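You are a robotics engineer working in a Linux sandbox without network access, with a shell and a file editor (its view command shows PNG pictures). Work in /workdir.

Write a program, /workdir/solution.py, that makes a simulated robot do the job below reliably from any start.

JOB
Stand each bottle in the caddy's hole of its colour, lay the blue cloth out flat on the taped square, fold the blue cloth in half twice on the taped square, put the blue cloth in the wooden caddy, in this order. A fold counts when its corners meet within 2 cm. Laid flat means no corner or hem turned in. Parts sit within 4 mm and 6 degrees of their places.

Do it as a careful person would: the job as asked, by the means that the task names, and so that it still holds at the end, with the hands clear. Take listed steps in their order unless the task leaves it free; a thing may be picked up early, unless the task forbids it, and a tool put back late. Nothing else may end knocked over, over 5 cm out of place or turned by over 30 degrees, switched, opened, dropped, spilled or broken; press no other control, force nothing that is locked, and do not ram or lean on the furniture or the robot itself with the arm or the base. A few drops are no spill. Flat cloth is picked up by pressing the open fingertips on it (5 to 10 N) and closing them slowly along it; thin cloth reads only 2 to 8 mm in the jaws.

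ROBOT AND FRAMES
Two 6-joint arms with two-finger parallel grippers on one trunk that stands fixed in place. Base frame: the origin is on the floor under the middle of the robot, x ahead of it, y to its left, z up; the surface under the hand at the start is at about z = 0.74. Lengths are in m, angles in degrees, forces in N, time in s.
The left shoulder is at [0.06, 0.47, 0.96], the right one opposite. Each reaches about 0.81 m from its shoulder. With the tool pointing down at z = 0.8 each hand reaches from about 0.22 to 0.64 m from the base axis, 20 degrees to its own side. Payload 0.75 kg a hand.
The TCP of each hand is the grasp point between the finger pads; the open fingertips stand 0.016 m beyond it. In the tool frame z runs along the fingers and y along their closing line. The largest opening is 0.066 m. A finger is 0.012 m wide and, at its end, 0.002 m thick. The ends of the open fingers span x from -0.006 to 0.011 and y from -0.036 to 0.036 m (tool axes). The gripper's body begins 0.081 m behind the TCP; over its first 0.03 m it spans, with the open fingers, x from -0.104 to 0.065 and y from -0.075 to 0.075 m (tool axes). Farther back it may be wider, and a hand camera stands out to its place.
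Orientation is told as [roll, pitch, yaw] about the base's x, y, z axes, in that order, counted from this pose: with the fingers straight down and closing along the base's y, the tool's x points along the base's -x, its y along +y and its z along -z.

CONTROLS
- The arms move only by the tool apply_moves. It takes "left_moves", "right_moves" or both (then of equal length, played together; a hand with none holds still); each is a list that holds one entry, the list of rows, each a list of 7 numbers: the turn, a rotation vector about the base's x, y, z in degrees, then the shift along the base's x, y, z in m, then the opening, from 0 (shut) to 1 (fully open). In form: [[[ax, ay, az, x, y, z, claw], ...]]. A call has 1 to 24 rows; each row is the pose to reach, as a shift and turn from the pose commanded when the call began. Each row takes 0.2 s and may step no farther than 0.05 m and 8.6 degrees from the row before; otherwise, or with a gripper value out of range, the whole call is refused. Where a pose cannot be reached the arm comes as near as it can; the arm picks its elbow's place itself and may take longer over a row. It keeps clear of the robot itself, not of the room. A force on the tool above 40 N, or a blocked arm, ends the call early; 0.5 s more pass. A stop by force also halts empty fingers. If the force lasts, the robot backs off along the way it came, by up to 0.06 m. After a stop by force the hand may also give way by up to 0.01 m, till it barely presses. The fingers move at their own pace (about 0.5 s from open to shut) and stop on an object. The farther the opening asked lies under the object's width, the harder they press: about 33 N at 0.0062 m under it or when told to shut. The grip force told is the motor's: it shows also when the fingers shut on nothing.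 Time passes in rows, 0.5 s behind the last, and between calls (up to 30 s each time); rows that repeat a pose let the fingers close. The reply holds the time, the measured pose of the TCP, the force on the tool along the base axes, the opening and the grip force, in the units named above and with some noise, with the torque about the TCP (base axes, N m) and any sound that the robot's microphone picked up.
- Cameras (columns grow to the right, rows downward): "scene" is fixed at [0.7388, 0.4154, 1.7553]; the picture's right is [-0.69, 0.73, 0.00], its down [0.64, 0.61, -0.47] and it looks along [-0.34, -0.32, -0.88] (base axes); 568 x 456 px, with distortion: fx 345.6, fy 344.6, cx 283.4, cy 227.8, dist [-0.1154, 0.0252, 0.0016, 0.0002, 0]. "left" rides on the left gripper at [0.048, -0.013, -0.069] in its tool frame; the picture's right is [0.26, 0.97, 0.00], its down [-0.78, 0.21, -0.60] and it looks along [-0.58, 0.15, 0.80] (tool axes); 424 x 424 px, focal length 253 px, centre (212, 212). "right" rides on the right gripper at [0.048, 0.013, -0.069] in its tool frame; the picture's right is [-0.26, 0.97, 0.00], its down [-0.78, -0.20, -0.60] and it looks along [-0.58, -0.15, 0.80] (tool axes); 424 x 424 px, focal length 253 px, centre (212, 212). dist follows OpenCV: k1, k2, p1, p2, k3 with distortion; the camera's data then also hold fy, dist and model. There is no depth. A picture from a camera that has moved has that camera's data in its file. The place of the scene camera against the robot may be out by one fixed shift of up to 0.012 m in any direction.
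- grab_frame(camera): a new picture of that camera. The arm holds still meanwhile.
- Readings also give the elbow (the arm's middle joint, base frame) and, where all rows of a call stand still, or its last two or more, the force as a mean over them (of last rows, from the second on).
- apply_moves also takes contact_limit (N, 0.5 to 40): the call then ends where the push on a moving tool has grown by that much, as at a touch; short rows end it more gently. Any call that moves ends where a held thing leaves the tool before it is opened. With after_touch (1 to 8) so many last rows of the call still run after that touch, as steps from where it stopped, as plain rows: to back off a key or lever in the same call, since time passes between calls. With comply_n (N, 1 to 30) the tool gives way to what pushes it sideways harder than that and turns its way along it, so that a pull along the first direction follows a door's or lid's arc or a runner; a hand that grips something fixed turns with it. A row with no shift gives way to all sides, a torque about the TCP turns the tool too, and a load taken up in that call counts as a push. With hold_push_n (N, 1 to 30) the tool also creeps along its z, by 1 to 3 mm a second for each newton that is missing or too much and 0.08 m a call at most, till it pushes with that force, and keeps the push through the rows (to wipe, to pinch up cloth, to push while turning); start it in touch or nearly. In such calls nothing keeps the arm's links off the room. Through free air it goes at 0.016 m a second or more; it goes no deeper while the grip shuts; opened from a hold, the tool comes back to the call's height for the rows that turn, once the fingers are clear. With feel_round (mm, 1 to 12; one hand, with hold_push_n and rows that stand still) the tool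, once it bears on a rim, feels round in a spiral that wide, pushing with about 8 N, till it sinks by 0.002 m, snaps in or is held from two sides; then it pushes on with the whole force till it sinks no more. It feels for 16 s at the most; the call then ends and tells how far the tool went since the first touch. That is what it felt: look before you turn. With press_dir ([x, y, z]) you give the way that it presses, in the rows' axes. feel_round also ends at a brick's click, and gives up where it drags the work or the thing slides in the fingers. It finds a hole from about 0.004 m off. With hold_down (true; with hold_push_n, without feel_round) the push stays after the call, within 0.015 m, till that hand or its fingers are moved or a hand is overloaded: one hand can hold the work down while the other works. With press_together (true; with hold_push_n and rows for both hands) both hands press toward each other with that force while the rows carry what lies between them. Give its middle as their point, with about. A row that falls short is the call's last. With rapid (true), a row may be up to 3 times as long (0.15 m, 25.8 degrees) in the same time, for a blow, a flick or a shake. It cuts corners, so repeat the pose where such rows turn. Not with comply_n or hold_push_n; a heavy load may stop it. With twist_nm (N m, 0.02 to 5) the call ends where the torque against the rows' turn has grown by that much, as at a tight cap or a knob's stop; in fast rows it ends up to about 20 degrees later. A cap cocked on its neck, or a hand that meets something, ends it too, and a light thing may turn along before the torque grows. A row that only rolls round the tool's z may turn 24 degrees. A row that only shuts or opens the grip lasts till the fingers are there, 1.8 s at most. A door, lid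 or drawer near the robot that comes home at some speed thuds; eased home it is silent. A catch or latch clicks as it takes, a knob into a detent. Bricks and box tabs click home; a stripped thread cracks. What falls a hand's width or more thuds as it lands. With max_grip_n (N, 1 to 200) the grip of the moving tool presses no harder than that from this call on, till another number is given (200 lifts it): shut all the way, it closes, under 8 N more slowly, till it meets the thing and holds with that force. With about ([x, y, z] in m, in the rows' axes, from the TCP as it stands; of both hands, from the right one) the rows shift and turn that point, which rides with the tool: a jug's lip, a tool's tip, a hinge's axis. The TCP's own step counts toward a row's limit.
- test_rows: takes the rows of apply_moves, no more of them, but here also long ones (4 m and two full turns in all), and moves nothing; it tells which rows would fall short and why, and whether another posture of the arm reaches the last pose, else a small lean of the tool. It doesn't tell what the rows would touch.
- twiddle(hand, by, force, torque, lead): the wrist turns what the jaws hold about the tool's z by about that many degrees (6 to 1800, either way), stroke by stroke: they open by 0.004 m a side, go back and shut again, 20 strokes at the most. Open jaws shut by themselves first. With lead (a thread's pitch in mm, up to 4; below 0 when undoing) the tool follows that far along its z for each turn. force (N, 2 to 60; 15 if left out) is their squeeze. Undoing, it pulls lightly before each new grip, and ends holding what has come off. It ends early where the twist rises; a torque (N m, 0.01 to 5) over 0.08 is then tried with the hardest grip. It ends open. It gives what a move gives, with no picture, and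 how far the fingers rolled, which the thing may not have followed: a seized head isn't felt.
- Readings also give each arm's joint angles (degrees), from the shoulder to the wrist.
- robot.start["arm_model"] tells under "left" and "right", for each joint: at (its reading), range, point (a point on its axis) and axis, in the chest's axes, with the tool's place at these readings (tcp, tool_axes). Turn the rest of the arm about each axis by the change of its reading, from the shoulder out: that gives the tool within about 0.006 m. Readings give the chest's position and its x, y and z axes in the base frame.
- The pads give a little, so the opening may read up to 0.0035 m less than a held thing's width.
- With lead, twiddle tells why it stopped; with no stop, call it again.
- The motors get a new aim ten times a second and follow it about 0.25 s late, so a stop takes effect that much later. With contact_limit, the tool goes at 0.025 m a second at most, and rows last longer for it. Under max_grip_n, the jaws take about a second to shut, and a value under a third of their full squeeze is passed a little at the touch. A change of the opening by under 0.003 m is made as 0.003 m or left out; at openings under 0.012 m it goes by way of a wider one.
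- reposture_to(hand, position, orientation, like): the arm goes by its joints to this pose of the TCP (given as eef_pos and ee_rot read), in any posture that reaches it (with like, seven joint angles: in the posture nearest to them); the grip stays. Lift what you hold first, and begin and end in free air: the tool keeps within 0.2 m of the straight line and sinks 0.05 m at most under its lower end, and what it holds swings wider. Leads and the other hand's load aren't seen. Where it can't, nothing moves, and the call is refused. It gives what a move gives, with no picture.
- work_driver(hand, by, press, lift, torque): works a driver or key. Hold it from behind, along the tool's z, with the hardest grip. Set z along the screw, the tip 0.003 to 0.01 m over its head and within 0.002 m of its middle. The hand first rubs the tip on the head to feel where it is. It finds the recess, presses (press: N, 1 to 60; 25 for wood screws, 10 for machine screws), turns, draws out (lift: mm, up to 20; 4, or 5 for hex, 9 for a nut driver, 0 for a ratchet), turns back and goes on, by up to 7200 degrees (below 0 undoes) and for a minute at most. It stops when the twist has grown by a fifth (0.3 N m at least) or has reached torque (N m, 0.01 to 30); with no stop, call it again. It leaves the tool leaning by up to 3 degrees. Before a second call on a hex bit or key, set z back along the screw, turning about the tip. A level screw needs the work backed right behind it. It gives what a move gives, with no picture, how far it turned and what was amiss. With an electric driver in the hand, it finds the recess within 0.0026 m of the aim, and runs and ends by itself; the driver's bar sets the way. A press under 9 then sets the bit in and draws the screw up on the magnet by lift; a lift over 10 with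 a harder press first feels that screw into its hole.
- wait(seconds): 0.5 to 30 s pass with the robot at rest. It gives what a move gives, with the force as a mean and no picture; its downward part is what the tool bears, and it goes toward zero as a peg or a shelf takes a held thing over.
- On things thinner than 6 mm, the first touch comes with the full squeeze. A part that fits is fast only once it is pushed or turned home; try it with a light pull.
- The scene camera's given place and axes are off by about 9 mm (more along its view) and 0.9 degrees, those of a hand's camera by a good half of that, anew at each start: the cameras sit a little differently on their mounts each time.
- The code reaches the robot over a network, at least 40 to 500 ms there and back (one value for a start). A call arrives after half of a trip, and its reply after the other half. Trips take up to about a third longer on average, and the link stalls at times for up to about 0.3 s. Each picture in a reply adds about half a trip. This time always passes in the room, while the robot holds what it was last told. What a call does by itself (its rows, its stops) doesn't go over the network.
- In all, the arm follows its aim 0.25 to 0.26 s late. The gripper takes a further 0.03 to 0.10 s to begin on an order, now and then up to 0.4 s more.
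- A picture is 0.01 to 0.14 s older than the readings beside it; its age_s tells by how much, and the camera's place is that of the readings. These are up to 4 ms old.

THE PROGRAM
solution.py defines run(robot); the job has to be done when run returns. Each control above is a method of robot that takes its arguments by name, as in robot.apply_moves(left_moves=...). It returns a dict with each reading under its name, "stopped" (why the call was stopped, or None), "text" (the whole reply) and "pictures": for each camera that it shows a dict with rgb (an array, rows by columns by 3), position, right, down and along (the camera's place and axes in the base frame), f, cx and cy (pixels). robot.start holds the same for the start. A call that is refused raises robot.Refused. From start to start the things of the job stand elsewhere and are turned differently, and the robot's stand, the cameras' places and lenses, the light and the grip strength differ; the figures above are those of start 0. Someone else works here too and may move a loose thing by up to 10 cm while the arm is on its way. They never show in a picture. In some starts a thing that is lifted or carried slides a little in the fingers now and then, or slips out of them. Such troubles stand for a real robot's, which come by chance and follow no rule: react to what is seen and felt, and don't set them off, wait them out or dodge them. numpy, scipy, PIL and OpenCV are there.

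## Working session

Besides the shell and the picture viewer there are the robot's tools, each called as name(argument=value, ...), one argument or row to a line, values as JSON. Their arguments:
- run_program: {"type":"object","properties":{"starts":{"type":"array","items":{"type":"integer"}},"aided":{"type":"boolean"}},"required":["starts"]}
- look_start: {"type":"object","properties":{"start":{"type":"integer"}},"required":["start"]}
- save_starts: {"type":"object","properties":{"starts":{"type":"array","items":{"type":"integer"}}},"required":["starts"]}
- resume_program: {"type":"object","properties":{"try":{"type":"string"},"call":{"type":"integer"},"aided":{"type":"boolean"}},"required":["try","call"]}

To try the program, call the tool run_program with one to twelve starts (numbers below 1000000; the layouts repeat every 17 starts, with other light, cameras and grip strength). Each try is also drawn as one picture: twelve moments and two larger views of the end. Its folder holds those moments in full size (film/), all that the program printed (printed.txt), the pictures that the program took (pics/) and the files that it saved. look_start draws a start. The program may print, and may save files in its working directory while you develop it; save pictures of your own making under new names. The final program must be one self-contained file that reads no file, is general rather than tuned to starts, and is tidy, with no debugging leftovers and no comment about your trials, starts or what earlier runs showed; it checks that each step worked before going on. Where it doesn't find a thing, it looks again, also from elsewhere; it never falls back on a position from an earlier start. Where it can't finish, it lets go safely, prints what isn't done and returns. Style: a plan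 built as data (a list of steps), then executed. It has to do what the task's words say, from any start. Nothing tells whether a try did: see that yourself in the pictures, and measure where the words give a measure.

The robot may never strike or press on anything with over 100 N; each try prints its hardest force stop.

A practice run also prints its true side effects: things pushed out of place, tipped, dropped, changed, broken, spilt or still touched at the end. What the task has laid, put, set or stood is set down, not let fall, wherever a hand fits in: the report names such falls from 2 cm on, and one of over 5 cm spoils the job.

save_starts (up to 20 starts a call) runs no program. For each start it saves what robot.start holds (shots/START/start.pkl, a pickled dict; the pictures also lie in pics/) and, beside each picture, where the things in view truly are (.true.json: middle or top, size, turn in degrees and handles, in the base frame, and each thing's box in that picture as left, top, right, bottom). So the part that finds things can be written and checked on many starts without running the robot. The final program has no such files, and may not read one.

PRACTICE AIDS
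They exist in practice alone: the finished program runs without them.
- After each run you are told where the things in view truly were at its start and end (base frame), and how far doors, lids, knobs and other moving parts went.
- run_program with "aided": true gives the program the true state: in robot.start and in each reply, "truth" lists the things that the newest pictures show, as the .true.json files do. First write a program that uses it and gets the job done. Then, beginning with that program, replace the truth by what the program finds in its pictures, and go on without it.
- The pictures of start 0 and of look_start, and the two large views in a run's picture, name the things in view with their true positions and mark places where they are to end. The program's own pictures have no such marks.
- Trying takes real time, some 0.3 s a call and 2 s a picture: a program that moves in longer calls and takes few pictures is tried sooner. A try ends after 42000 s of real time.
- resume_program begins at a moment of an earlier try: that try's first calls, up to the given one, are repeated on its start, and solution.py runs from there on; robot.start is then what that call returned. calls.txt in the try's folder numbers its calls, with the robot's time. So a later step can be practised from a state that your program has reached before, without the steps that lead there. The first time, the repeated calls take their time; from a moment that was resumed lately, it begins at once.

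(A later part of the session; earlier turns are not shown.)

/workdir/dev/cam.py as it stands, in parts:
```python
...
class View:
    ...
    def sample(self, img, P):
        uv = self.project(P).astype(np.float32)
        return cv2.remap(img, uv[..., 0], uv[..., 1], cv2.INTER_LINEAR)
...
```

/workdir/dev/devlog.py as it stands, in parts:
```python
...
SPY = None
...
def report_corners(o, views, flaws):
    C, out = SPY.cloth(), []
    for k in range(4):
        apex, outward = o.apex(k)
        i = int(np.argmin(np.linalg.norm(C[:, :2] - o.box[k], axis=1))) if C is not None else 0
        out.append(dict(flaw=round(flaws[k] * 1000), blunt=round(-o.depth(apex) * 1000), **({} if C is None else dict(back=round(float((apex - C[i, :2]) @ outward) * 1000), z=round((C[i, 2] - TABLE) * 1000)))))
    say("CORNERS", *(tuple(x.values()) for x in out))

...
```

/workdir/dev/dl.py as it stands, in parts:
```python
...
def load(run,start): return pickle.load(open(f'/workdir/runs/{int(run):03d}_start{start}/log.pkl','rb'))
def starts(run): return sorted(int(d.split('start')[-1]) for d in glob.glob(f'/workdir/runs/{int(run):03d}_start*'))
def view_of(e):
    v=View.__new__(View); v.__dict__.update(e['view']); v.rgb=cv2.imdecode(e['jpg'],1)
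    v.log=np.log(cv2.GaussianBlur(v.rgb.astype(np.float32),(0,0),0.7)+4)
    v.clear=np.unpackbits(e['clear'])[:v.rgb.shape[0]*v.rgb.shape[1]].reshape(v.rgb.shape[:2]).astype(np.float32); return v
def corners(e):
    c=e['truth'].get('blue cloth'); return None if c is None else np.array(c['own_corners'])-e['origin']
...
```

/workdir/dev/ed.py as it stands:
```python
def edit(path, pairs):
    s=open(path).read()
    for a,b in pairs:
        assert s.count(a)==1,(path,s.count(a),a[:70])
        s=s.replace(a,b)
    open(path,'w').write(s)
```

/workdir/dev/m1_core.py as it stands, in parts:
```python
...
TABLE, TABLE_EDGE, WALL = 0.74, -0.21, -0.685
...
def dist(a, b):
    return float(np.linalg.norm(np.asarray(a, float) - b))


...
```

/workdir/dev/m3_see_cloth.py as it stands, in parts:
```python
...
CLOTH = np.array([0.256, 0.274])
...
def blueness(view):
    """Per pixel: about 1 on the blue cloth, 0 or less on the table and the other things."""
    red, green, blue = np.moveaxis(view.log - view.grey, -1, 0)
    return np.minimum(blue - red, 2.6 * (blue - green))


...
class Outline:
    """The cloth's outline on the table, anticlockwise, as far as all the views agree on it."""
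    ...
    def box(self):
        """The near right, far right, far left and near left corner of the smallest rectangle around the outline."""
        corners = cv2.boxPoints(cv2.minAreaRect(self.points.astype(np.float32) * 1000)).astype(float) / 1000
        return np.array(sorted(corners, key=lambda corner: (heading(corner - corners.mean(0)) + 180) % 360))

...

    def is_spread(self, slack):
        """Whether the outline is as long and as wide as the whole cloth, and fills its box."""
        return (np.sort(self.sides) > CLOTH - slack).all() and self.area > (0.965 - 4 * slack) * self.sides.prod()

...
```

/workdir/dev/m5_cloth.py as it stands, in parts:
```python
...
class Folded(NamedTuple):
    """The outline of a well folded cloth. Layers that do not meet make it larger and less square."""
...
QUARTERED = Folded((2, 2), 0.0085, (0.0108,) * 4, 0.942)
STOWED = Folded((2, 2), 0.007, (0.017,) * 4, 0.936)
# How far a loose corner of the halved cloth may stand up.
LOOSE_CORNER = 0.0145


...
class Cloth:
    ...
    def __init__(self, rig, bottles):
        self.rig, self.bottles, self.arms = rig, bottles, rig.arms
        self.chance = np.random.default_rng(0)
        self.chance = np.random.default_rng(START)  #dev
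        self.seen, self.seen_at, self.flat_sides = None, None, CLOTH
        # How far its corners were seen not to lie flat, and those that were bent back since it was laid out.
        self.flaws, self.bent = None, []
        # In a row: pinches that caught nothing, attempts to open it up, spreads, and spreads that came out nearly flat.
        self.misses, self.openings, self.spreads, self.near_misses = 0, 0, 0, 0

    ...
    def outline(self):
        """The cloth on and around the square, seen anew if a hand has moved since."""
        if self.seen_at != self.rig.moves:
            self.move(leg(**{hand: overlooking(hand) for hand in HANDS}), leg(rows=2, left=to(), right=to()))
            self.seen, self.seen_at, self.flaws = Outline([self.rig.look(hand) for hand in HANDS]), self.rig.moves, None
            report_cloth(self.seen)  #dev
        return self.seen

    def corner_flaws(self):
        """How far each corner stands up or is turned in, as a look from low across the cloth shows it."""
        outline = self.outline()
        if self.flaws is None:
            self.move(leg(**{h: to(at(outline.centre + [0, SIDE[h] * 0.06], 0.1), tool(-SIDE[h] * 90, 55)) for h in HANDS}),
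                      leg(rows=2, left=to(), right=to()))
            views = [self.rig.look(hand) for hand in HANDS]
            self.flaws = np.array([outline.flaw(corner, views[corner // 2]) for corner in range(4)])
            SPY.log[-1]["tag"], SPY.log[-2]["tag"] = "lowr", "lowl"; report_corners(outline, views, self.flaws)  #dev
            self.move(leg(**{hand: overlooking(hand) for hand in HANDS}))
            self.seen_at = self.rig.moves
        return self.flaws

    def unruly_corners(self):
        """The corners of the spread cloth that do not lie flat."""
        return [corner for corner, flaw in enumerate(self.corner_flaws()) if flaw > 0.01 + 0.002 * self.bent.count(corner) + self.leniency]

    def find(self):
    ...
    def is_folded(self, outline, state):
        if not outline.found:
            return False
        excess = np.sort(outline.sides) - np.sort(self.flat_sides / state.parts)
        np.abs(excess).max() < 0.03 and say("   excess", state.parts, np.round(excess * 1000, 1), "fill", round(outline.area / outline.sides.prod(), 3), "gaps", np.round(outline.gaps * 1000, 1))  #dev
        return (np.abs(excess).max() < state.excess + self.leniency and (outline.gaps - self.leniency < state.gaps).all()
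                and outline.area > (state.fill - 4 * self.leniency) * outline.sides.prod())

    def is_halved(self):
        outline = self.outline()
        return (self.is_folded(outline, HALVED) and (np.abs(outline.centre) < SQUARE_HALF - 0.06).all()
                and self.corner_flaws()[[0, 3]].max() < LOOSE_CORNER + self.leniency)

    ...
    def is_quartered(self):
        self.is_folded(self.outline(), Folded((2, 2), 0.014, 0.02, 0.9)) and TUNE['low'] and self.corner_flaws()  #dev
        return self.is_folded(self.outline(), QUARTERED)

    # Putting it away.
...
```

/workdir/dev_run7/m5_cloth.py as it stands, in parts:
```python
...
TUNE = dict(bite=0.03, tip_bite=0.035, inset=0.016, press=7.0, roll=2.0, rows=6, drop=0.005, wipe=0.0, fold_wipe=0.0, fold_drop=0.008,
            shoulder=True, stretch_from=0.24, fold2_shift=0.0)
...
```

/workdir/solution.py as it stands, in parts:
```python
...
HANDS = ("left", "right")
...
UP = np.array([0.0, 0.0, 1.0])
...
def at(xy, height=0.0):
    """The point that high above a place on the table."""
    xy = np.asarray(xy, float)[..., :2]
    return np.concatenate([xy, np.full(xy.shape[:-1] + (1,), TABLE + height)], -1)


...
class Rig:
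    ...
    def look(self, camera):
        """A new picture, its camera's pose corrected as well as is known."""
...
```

View /workdir/tmp/sheet.png

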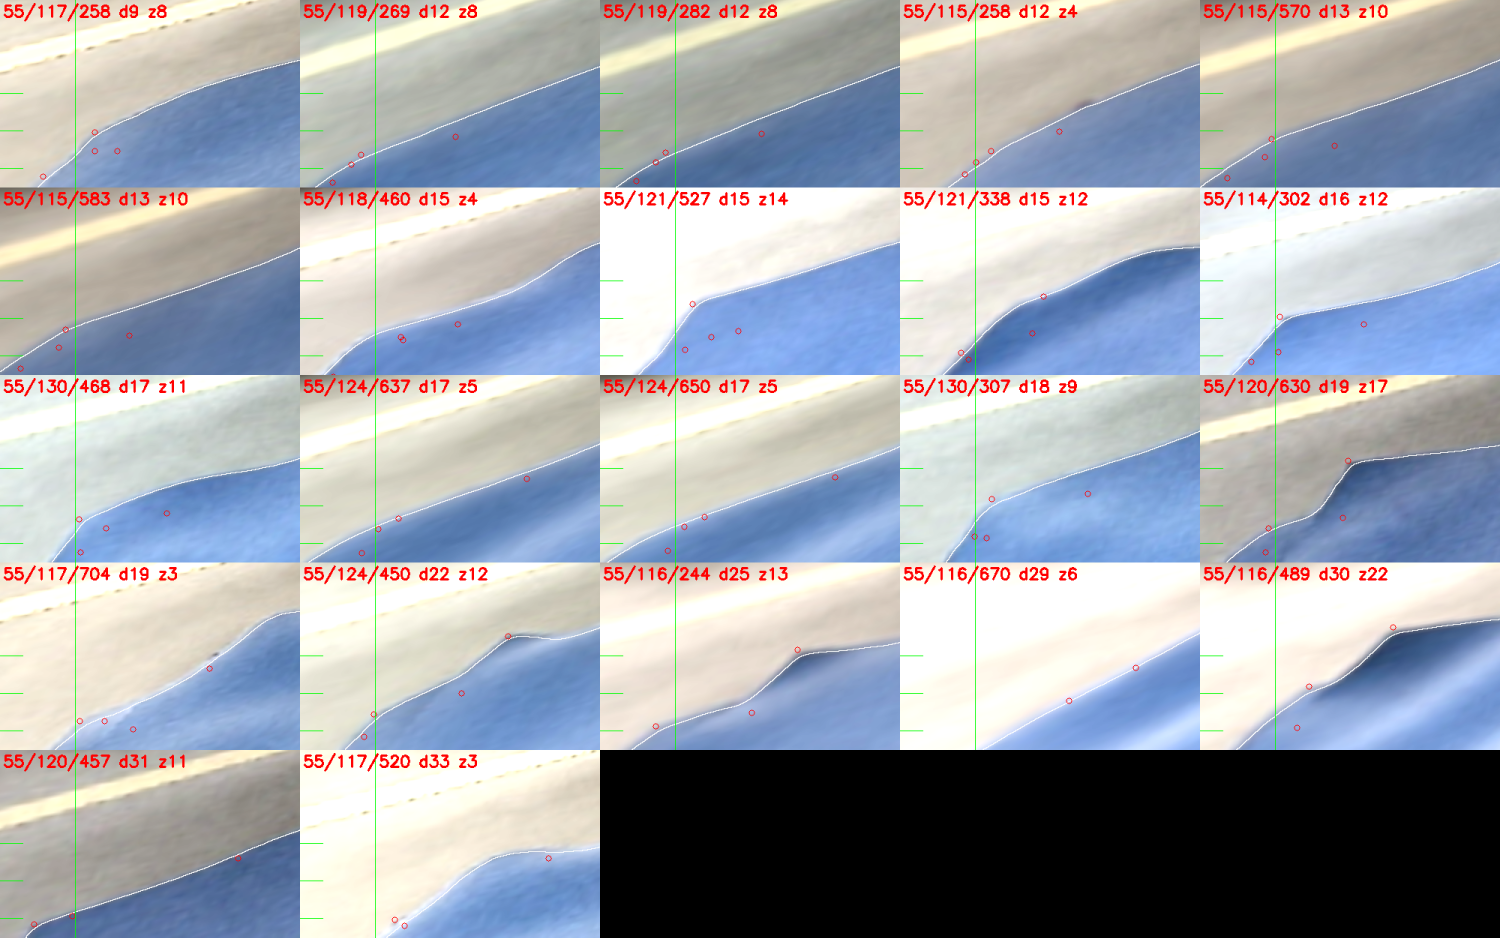

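```bash
cd /workdir/dev; sed -n 1,96p m1_core.py; cat mock.py; cat build.py
```

```text
"""Stands the bottles in the caddy, lays the blue cloth flat, folds it in half twice and puts it in the caddy.

The plan is a list of steps (see make_plan). Each step is repeated till the cameras show its result.
"""
from contextlib import suppress
from functools import cached_property
from itertools import permutations, product
from typing import Callable, NamedTuple

import cv2
import numpy as np
from scipy.ndimage import gaussian_filter1d, minimum_filter1d, uniform_filter1d
from scipy.optimize import brentq, least_squares, linear_sum_assignment
from scipy.spatial.distance import cdist
from scipy.spatial.transform import Rotation

cv2.setNumThreads(1)

HANDS = ("left", "right")
SIDE = {"left": 1, "right": -1}
OTHER = {"left": "right", "right": "left"}
# The table's height, its edge toward the robot (x) and the wall on its right (y).
TABLE, TABLE_EDGE, WALL = 0.74, -0.21, -0.685
UP = np.array([0.0, 0.0, 1.0])

# The gripper. Poses in this program are those of the point midway between the fingertips.
JAW = 0.066
TIP = np.array([0.004, 0.0, 0.016])
TIP_CORNERS = np.array([[x, y, 0.0158] for y in (-0.033, 0.033) for x in (0.009, -0.0014)])
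POINTING_DOWN = np.diag([-1.0, 1.0, -1.0])

# The joints: dead band by friction and sag (degrees), stiffness (N m a degree).
JOINTS = [0, 1, 3, 4, 5, 6]
FRICTION = np.array([0.15, 0.85, 0.45, 0.13, 0.25, 0.2])
SAG = np.array([0.0, -1.1, 0.0, 0.0, -0.3, 0.0])
STIFFNESS = np.array([4.0, 4.0, 6.0, 3.0, 4.0, 2.0])
FRICTION_FORCE = 3.0
# A turn that takes up the slack of the joints that a plain lift does not move.
SLACK = np.array([0.35, 0.0, 0.0, 0.3, 0.0, 0.8])
# How far the wrist may go from the shoulder, and how far the elbow stays bent (degrees).
SPAN, LEAST_BEND = 0.586, 30.0

# The taped square: half the distance between the tapes' middles along x and y, and the tape's width.
SQUARE_HALF = np.array([0.16, 0.18])
TAPE = 0.02


class Trouble(Exception):
    """An attempt at a step has gone wrong."""


class Stopped(Trouble):
    """The robot has ended a move early."""


# ---------------------------------------------------------------- geometry

def unit(v):
    v = np.asarray(v, float)
    return v / (np.linalg.norm(v, axis=-1, keepdims=True) + 1e-12)


def dist(a, b):
    return float(np.linalg.norm(np.asarray(a, float) - b))


def at(xy, height=0.0):
    """The point that high above a place on the table."""
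    xy = np.asarray(xy, float)[..., :2]
    return np.concatenate([xy, np.full(xy.shape[:-1] + (1,), TABLE + height)], -1)


def heading(v):
    return float(np.degrees(np.arctan2(v[1], v[0])))


def along(degrees):
    return np.array([np.cos(np.radians(degrees)), np.sin(np.radians(degrees))])


def wrap(degrees, period=360.0):
    return (degrees + period / 2) % period - period / 2


def exp_rot(vector):
    return Rotation.from_rotvec(vector).as_matrix()


def log_rot(matrix):
    return Rotation.from_matrix(matrix).as_rotvec()


def turn_between(a, b):
    return float(np.degrees(np.linalg.norm(log_rot(a @ b.T))))


"""dry run of solution.py on a kinematic stand-in with drawn pictures: catches exceptions, refused rows and unreachable poses"""
import sys,pickle,os,inspect
import numpy as np, cv2
os.chdir('/workdir/tmp')
g={}; exec(compile(open('/workdir/solution.py').read(),'solution.py','exec'),g)
from scipy.spatial.transform import Rotation as Ro
start=pickle.load(open('/workdir/runs/006_start0/calls.pkl','rb'))['start']
arms={h:g['Arm'](h,start,g['Calibration']()) for h in g['HANDS']}
O=np.array([0.432,0]); at=g['at']; CIRC=g['COMPASS']
COL=dict(white=(200,200,200),violet=(90,40,130),teal=(20,140,140),black=(30,30,30))
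s=0.1345
SHAPES=dict(heap=[(.12,.25),(.22,.24),(.25,.36),(.13,.38)],mid=[(-.06,-.05),(.05,-.07),(.09,.06),(-.03,.08)],kite=[(.11,.17),(-.1,.0),(-.125,-.08),(-.04,-.1)],
  fold=[(.1,.156),(-.125,.016),(.015,-.21),(.1,-.156)],skew=[(-.15,-.12),(.11,-.16),(.15,.1),(-.11,.14)],flat=[(-s-.01,-s),(s-.01,-s),(s-.01,s),(-s-.01,s)],half=[(-s-.01,-s),(-.01,-s),(-.01,s),(-s-.01,s)],quarter=[(-s-.01,-s),(-.01,-s),(-.01,0),(-s-.01,0)],
  curl=[(-s-.01,-s+.025),(-s+.015,-s),(s-.01,-s),(s-.01,s),(-s-.01,s)],tray=[(-.022,-.417),(.112,-.417),(.112,-.283),(-.022,-.283)])
def rect(c,t,w,l): return [tuple(np.array(c)+a*w/2*g['along'](-t)+b*l/2*g['along'](90-t)) for a,b in ((-1,-1),(1,-1),(1,1),(-1,1))]
SHAPES.update(halfP=rect((-.015,.02),60,.13,.27),halfQ=rect((-.055,-.022),22,.1345,.269),quarter=rect((-.05,0),0,.138,.135),halfB=rect((-.055,-.022),22,.1445,.269))
class Mock:
    class Refused(Exception): pass
    def __init__(s):
        s.start=start; s.t=0; s.cmd={h:a.told for h,a in arms.items()}; s.claw={h:1 for h in arms}; s.k=0; s.turned=False; s.held=None; s.shape='heap'; s.low=dict.fromkeys(arms,0); s.f=dict.fromkeys(arms,0)
        s.b={x['name'].split()[0]:np.r_[np.array(x['centre'][:2])-O,0] for x in start['truth'] if 'bottle' in x['name']}
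    def tips(s,h): p,R=arms[h].forward(arms[h].q)[:2]; return p+R@g['TIP']-[*O,0.74]
    def reply(s,text=''):
        r=dict(t=round(s.t,1),stopped=None,text=text)
        for h,a in arms.items():
            p,R=a.forward(a.q)[:2]
            r.update({h+'_eef_pos':p,h+'_ee_rot':Ro.from_matrix(R@g['POINTING_DOWN']).as_euler('xyz',degrees=True),h+'_joint angles':np.insert(a.q,2,0),h+'_opening':max(0.033 if s.held and h=='right' else 0.0032,s.claw[h]*0.066),h+'_force':[0,0,s.f[h]],h+'_torque':[0,0,0],h+'_grip_force':10*(s.claw[h]<0.3)})
        return r
    def apply_moves(s,**k):
        text=''; stack=[f.function for f in inspect.stack(0)]
        for h,a in arms.items():
            if h+'_moves' not in k: continue
            rows=np.array(k[h+'_moves'][0]); assert len(rows)<=24; p0,R0=s.cmd[h]; p1,R1=p0,R0; n=len(rows)
            for row in rows:
                p,R=p0+row[3:6],g['exp_rot'](np.radians(row[:3]))@R0
                f=3 if k.get('rapid') else 1
                assert g['dist'](p,p1)<=0.05*f and g['turn_between'](R,R1)<=8.6*f; p1,R1=p,R
                last=a.q; q,m=a.inverse(p,R,a.q+g['SAG']+g['FRICTION']*np.sign(0)); q=q-g['SAG']; FR=np.array([.2,1.0,.55,.15,.3,.25]); a.q=np.clip(a.q,q-FR,q+FR)
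                if m>0.003: text=f'{h} out of reach {p} {q.round()}'
                if np.abs(a.q-last).max()>30*f: text=f'{h} jump {last.round()} {q.round()}'
                z=s.tips(h)[2]; s.f[h]=0
                if z<0:
                    pp,RR=a.forward(a.q)[:2]; a.q=a.inverse(pp-[0,0,z],RR,a.q)[0]; s.f[h]=3-400*z
                if h=='right':
                    t=s.tips(h)
                    if s.held and row[6]>0.6: s.b[s.held][2]=0.005; s.held=None
                    if s.held: s.b[s.held]=t-[0,0,0.046]
                    elif row[6]<0.3: s.held=next((c for c,b in s.b.items() if np.hypot(*(b-t)[:2])<0.01 and t[2]<0.07),None)
            s.cmd[h]=p,R; s.claw[h]=row[6]
        if 'trail' in stack: s.shape='kite'
        if ('spread' in stack and not {'take','approach','hang_taut'}&set(stack) and s.claw['left']>0.3 or 'let_go' in stack) and 'stand_next' not in stack:
            for fn,shape in (('fetch','mid'),('open_up','fold'),('spread','curl' if s.shape=='fold' or s.shape=='curl' and not s.turned else 'flat'),('fold_once','halfQ' if getattr(s,'again',0) else 'halfB'),('fold_twice','quarter'),('stow','tray')):
                if fn in stack: s.shape=shape
        if s.shape=='halfB' and 'spread' in stack: s.again=1; s.shape='flat'
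        if 'approach' in stack: s.turned=s.shape in ('curl','flat')
        s.t+=0.2*n+0.7; return s.reply(text)
    def wait(s,seconds): s.t+=seconds; return s.reply()
    def grab_frame(s,camera):
        s.k+=1; s.t+=0.4; pic=dict(start['pictures'][camera])
        if camera!='scene':
            a=arms[camera]; p,R=a.forward(a.q)[:2]; Rc=R@a.mount[1]
            pic.update(position=p+R@a.mount[0],right=Rc[:,0],down=Rc[:,1],along=Rc[:,2])
        v=g['View'](pic); H,W=v.rgb.shape[:2]; P=v.hit(np.stack(np.meshgrid(np.arange(W*1.),np.arange(H*1.)),-1))
        im=np.full((H,W,3),120,np.uint8); x,y=np.abs(P[...,0]-0.432),np.abs(P[...,1])
        im[(x<.17)&(y<.19)&((x>.15)|(y>.17))]=(220,215,170)
        def fill(pts,col):
            pts=np.array(pts,float).reshape(-1,3)+[*O,0]
            if ((pts-v.p)@v.R[:,2]).min()>0.01: cv2.fillConvexPoly(im,cv2.convexHull((np.clip(v.project(pts),-3000,3000)*16).astype(np.int32)),col,cv2.LINE_AA,4)
        Q=v.hit(np.stack(np.meshgrid(np.arange(W*1.),np.arange(H*1.)),-1),0.032); im[(np.abs(Q[...,0]-0.447)<.118)&(np.abs(Q[...,1]+.35)<.118)]=(200,160,100)
        for k,c in enumerate(('black','teal','violet','white')): fill(at([-0.0675,-0.35+(k-1.5)*0.0557]+0.0235*CIRC,0.032),COL[c]); fill(at([-0.0675,-0.35+(k-1.5)*0.0557]+0.019*CIRC,0.032),(70,60,50))
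        m=np.zeros((H,W),np.uint8); sh=np.array(SHAPES[s.shape])+O; ins=np.ones((H,W),bool)
        for a_,b_ in zip(sh,np.roll(sh,-1,0)): ins&=((b_-a_)[0]*(P[...,1]-a_[1])-(b_-a_)[1]*(P[...,0]-a_[0]))>0
        im[ins]=(45,80,125)
        if s.shape=='tray':
            im[ins]=(200,160,100); fill(at(np.array(SHAPES['tray']),0.007),(45,80,125))
        for c,b in sorted(s.b.items(),key=lambda e:-np.linalg.norm(e[1][:2]+O-v.p[:2])):
            fill([at(b[:2]+0.017*CIRC,z) for z in (b[2] if not (0.002<b[2]<0.032 and abs(b[0]+0.0675)<0.004) else 0.032,b[2]+0.066)],COL[c]); fill([at(b[:2]+0.0105*CIRC,b[2]+z) for z in (0.077,0.089)],(245,245,245)); fill([at(b[:2]+r*CIRC,b[2]+z) for r,z in ((0.004,0.09),(0.002,0.108))],(205,205,205))
        pic['rgb']=im
        sh=np.array(SHAPES[s.shape])+O
        if s.shape=='halfQ': sh=sh[[0,0,3,3]][[0,1,2,3]]
        truth=[x if x['name']!='blue cloth' else dict(x,own_corners=at(sh).tolist()) for x in start['truth']]
        return dict(pictures={camera:pic},truth=truth,text='')
g['run'](Mock())
import sys,glob,os,shutil
os.chdir('/workdir/dev')
parts=sorted(glob.glob('m[0-9]_*.py'))
if sys.argv[1:] and sys.argv[1]!='final': parts+=['devlog.py']+sys.argv[1:]
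src='\n\n'.join(open(p).read().rstrip('\n')+'\n' for p in parts)
if sys.argv[1:]==['final']: src=''.join(l for l in src.splitlines(True) if not l.rstrip().endswith('#dev'))
compile(src,'solution.py','exec')
open('../solution.py','w').write(src); print(parts,len(src.split('\n')),'lines')
```

```bash
cd /workdir/dev; cat > t132.py <<'E'
from dl import *
from scipy.spatial.distance import pdist
def peaks(o,index,view,W=10):
    apex,outward=o.apex(index)
    insets,heights=np.arange(-15,56)*0.001,np.arange(-20,100)*0.0005
    P=np.zeros((len(insets),len(heights),3)); P[...,:2]=(apex-insets[:,None]*outward)[:,None]; P[...,2]=TABLE+heights
    sky=heights[0]+0.0005*(view.sample(blueness(view),P)>0.27).sum(1)
    pr=sky[W:-W]-(sky[:-2*W]+sky[2*W:])/2
    k=np.flatnonzero((pr==-minimum_filter1d(-pr,2*W+1))&(pr>0.0012))
    return [(round(insets[i+W]*1000),round(sky[i+W]*1000),round(pr[i]*1000,1),round(np.hypot(insets[i+W],sky[i+W])*1000)) for i in k]
rows=[];half=[]
for r in (41,51,55,56):
  for s in starts(r):
    try: L=load(r,s)
    except Exception: continue
    for k,e in enumerate(L):
        if e['tag']!='lowr': continue
        C=corners(e)
        if C is None: continue
        j=max(i for i in range(k) if L[i]['tag']=='surveyl')
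        if pdist(C).max()<0.06:
            o=Outline([view_of(L[j]),view_of(L[j+1])])
            rows.append((round(pdist(C).max()*1000),r,s,e['n'],round((C[:,2].max()-TABLE)*1000),peaks(o,3,view_of(e))))
        elif np.sort(pdist(C))[1]<0.05:
            o=Outline([view_of(L[j]),view_of(L[j+1])])
            for idx,ee in ((3,e),(0,L[k-1])):
                near=C[np.argsort(np.linalg.norm(C[:,:2]-o.box[idx],axis=1))[:2]]
                half.append((round(dist(*near)*1000),r,s,e['n'],idx,round((near[:,2].max()-TABLE)*1000),peaks(o,idx,view_of(ee))))
for x in sorted(rows): print(*x)
print(len(half))
for x in sorted(half):
    if x[0]>=17 or any(p[2]>2 and p[3]>19 for p in x[-1]): print(*x)
E
python3 t132.py
```

```text
9 55 117 258 8 [(7, 10, np.float64(2.3), 13), (8, 11, np.float64(2.3), 14)]
12 55 115 258 4 [(10, 8, np.float64(1.3), 12)]
12 55 119 269 8 []
12 55 119 282 8 [(-5, 3, np.float64(1.3), 6)]
13 55 115 570 10 []
13 55 115 583 10 [(-2, 8, np.float64(1.3), 8)]
15 55 118 460 4 [(-4, 4, np.float64(2.5), 6)]
15 55 121 338 12 [(7, 11, np.float64(2.5), 13), (45, 28, np.float64(1.5), 53)]
15 55 121 527 14 [(5, 14, np.float64(4.7), 14), (7, 15, np.float64(4.7), 17)]
16 55 114 302 12 [(1, 9, np.float64(3.8), 9), (2, 10, np.float64(3.8), 10)]
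17 55 124 637 5 []
17 55 124 650 5 []
17 55 130 468 11 [(3, 7, np.float64(3.8), 8)]
18 55 130 307 9 [(0, 7, np.float64(4.0), 7)]
19 55 117 704 3 [(3, 3, np.float64(2.5), 4)]
19 55 120 630 17 [(-5, 2, np.float64(2.0), 5), (-4, 3, np.float64(2.0), 5), (21, 22, np.float64(5.5), 30)]
22 55 124 450 12 [(1, 5, np.float64(2.5), 5), (35, 25, np.float64(4.0), 43)]
25 55 116 244 13 [(-5, 0, np.float64(1.7), 5), (31, 19, np.float64(3.3), 36), (32, 20, np.float64(3.3), 37)]
29 55 116 670 6 []
30 55 116 489 22 [(3, 7, np.float64(1.8), 8), (31, 26, np.float64(3.5), 40)]
31 55 120 457 11 [(-5, 1, np.float64(2.0), 5)]
33 55 117 520 3 [(31, 16, np.float64(2.5), 35)]
50
18 56 125 551 3 13 [(-4, 6, np.float64(6.5), 7)]
18 56 137 266 0 7 [(9, 3, np.float64(4.2), 9), (24, 12, np.float64(2.2), 27)]
20 56 135 520 0 6 [(-4, -2, np.float64(2.5), 4), (14, 10, np.float64(5.5), 18)]
23 56 125 551 0 11 [(-5, 2, np.float64(5.2), 5), (-4, 2, np.float64(5.2), 4), (21, 10, np.float64(1.5), 23)]
31 56 135 520 3 8 [(-5, -3, np.float64(3.8), 6)]
```

```bash
cd /workdir/dev; cat > _e.py <<'E'
from ed import edit
edit('m3_see_cloth.py',[
('''    def is_spread(self, slack):
''','''    def curl(self, index, view):
        """How far from that corner of the box an upper layer's tip stands out, if one does. view: as for flaw."""
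        apex, outward = self.apex(index)
        insets, heights = np.arange(-15, 56) * 0.001, np.arange(-20, 100) * 0.0005
        upright = at(apex - np.outer(insets, outward))[:, None] + np.outer(heights, UP)
        skyline = heights[0] + 0.0005 * (view.sample(blueness(view), upright) > 0.27).sum(1)
        dips = (skyline[:-20] + skyline[20:]) / 2 - skyline[10:-10]
        tips = (dips < -0.0028) & (dips == minimum_filter1d(dips, 21))
        return np.hypot(insets, skyline)[10:-10][tips].max(initial=0.0)

    def is_spread(self, slack):
''')])
edit('m5_cloth.py',[
('''# How far a loose corner of the halved cloth may stand up.
LOOSE_CORNER = 0.0145
''','''# How far a loose corner of the halved cloth may stand up, and how far one of the quartered cloth may curl back.
LOOSE_CORNER, CURL = 0.0145, 0.022
'''),
('''        self.seen, self.seen_at, self.flat_sides = None, None, CLOTH
        # How far its corners were seen not to lie flat, and those that were bent back since it was laid out.
        self.flaws, self.bent = None, []
''','''        self.seen, self.seen_low, self.seen_at, self.flat_sides = None, None, None, CLOTH
        # The corners that were bent back since it was laid out.
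        self.bent = []
'''),
('''self.seen, self.seen_at, self.flaws = Outline([self.rig.look(hand) for hand in HANDS]), self.rig.moves, None''',
 '''self.seen, self.seen_low, self.seen_at = Outline([self.rig.look(hand) for hand in HANDS]), None, self.rig.moves'''),
('''    def corner_flaws(self):
        """How far each corner stands up or is turned in, as a look from low across the cloth shows it."""
        outline = self.outline()
        if self.flaws is None:
''','''    def low_view(self, corner):
        """A look at a corner from low across the cloth, taken anew along with the outline."""
        outline = self.outline()
        if self.seen_low is None:
'''),
('''            views = [self.rig.look(hand) for hand in HANDS]
            self.flaws = np.array([outline.flaw(corner, views[corner // 2]) for corner in range(4)])
            SPY.log[-1]["tag"], SPY.log[-2]["tag"] = "lowr", "lowl"; report_corners(outline, views, self.flaws)  #dev
''','''            self.seen_low = [self.rig.look(hand) for hand in HANDS]
            SPY.log[-1]["tag"], SPY.log[-2]["tag"] = "lowr", "lowl"  #dev
'''),
('''        return self.flaws

    def unruly_corners(self):
        """The corners of the spread cloth that do not lie flat."""
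        return [corner for corner, flaw in enumerate(self.corner_flaws()) if flaw > 0.01 + 0.002 * self.bent.count(corner) + self.leniency]
''','''        return self.seen_low[corner // 2]

    def flaw(self, corner):
        """How far a corner stands up or is turned in."""
        return self.outline().flaw(corner, self.low_view(corner))

    def unruly_corners(self):
        """The corners of the spread cloth that do not lie flat."""
        return [corner for corner in range(4) if self.flaw(corner) > 0.01 + 0.002 * self.bent.count(corner) + self.leniency]
'''),
('''                and self.corner_flaws()[[0, 3]].max() < LOOSE_CORNER + self.leniency)''',
 '''                and max(self.flaw(0), self.flaw(3)) < LOOSE_CORNER + self.leniency)'''),
('''        self.is_folded(self.outline(), Folded((2, 2), 0.014, 0.02, 0.9)) and TUNE['low'] and self.corner_flaws()  #dev
        return self.is_folded(self.outline(), QUARTERED)
''','''        outline = self.outline()
        return self.is_folded(outline, QUARTERED) and outline.curl(3, self.low_view(3)) < CURL + self.leniency
'''),
])
E
python3 _e.py; grep -n "corner_flaws\|self\.flaws" m*.py; python3 build.py final; diff ../final_v1.py ../solution.py; python3 lint.py; time python3 mock.py
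```

```text
['m1_core.py', 'm2_see_bottles.py', 'm3_see_cloth.py', 'm4_bottles.py', 'm5_cloth.py', 'm6_plan.py'] 2204 lines
1188a1189,1198
>     def curl(self, index, view):
>         """How far from that corner of the box an upper layer's tip stands out, if one does. view: as for flaw."""
>         apex, outward = self.apex(index)
>         insets, heights = np.arange(-15, 56) * 0.001, np.arange(-20, 100) * 0.0005
>         upright = at(apex - np.outer(insets, outward))[:, None] + np.outer(heights, UP)
>         skyline = heights[0] + 0.0005 * (view.sample(blueness(view), upright) > 0.27).sum(1)
>         dips = (skyline[:-20] + skyline[20:]) / 2 - skyline[10:-10]
>         tips = (dips < -0.0028) & (dips == minimum_filter1d(dips, 21))
>         return np.hypot(insets, skyline)[10:-10][tips].max(initial=0.0)
> 
1514,1515c1524,1525
< # How far a loose corner of the halved cloth may stand up.
< LOOSE_CORNER = 0.0145
---
> # How far a loose corner of the halved cloth may stand up, and how far one of the quartered cloth may curl back.
> LOOSE_CORNER, CURL = 0.0145, 0.022
1609,1611c1619,1621
<         self.seen, self.seen_at, self.flat_sides = None, None, CLOTH
<         # How far its corners were seen not to lie flat, and those that were bent back since it was laid out.
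<         self.flaws, self.bent = None, []
---
>         self.seen, self.seen_low, self.seen_at, self.flat_sides = None, None, None, CLOTH
>         # The corners that were bent back since it was laid out.
>         self.bent = []
1626c1636
<             self.seen, self.seen_at, self.flaws = Outline([self.rig.look(hand) for hand in HANDS]), self.rig.moves, None
---
>             self.seen, self.seen_low, self.seen_at = Outline([self.rig.look(hand) for hand in HANDS]), None, self.rig.moves
1629,1630c1639,1640
<     def corner_flaws(self):
<         """How far each corner stands up or is turned in, as a look from low across the cloth shows it."""
---
>     def low_view(self, corner):
>         """A look at a corner from low across the cloth, taken anew along with the outline."""
1632c1642
<         if self.flaws is None:
---
>         if self.seen_low is None:
1635,1636c1645
<             views = [self.rig.look(hand) for hand in HANDS]
<             self.flaws = np.array([outline.flaw(corner, views[corner // 2]) for corner in range(4)])
---
>             self.seen_low = [self.rig.look(hand) for hand in HANDS]
1639c1648,1652
<         return self.flaws
---
>         return self.seen_low[corner // 2]
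> 
>     def flaw(self, corner):
>         """How far a corner stands up or is turned in."""
>         return self.outline().flaw(corner, self.low_view(corner))
1643c1656
<         return [corner for corner, flaw in enumerate(self.corner_flaws()) if flaw > 0.01 + 0.002 * self.bent.count(corner) + self.leniency]
---
>         return [corner for corner in range(4) if self.flaw(corner) > 0.01 + 0.002 * self.bent.count(corner) + self.leniency]
2036c2049
<                 and self.corner_flaws()[[0, 3]].max() < LOOSE_CORNER + self.leniency)
---
>                 and max(self.flaw(0), self.flaw(3)) < LOOSE_CORNER + self.leniency)
2081c2094,2095
<         return self.is_folded(self.outline(), QUARTERED)
---
>         outline = self.outline()
>         return self.is_folded(outline, QUARTERED) and outline.curl(3, self.low_view(3)) < CURL + self.leniency
unused top []
unused attrs []
undefined top y
undefined top x
undefined top angle
longest [131, 132, 132, 132, 132, 132, 133, 134, 135, 138, 139, 139]
[]
lay the cloth flat on the square: the cloth's edge is not where it was
All steps are done.
real	0m29.153s
user	0m27.835s
sys	0m1.472s
```

```bash
cd /workdir/dev; cat > t133.py <<'E'
from dl import *
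from scipy.spatial.distance import pdist
import time
rows=[];half=[];T=[]
for r in (41,51,55,56):
  for s in starts(r):
    try: L=load(r,s)
    except Exception: continue
    for k,e in enumerate(L):
        if e['tag']!='lowr': continue
        C=corners(e)
        if C is None: continue
        j=max(i for i in range(k) if L[i]['tag']=='surveyl')
        o=Outline([view_of(L[j]),view_of(L[j+1])]); v=view_of(e)
        if pdist(C).max()<0.06:
            rows.append((round(pdist(C).max()*1000),r,s,e['n'],'z',round((C[:,2].max()-TABLE)*1000),'curl',round(o.curl(3,v)*1000)))
            t=time.process_time(); o.flaw(3,v); T.append(time.process_time()-t)
        elif np.sort(pdist(C))[1]<0.05:
            for idx,vv in ((3,v),(0,view_of(L[k-1]))):
                near=C[np.argsort(np.linalg.norm(C[:,:2]-o.box[idx],axis=1))[:2]]
                half.append((round(o.curl(idx,vv)*1000),round(dist(*near)*1000)))
for x in sorted(rows): print(*x)
print(sorted(half)[-8:],len(half),np.mean(T))
E
python3 t133.py
```

```text
9 55 117 258 z 8 curl 0
12 55 115 258 z 4 curl 0
12 55 119 269 z 8 curl 0
12 55 119 282 z 8 curl 0
13 55 115 570 z 10 curl 0
13 55 115 583 z 10 curl 0
15 55 118 460 z 4 curl 0
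15 55 121 338 z 12 curl 0
15 55 121 527 z 14 curl 17
16 55 114 302 z 12 curl 10
17 55 124 637 z 5 curl 0
17 55 124 650 z 5 curl 0
17 55 130 468 z 11 curl 8
18 55 130 307 z 9 curl 7
19 55 117 704 z 3 curl 0
19 55 120 630 z 17 curl 30
22 55 124 450 z 12 curl 43
25 55 116 244 z 13 curl 37
29 55 116 670 z 6 curl 0
30 55 116 489 z 22 curl 40
31 55 120 457 z 11 curl 0
33 55 117 520 z 3 curl 0
[(15, 7), (15, 8), (15, 14), (16, 9), (17, 5), (17, 6), (18, 8), (18, 20)] 50 0.017366373772727307
```

```bash
cd /workdir; cp solution.py final_v2.py; rm -rf dev_final2; mkdir dev_final2; cp dev/m[0-9]_*.py dev_final2/; grep -nE "#dev|SPY|TUNE|say\(|truth" solution.py | head
```

```text
(no output)
```

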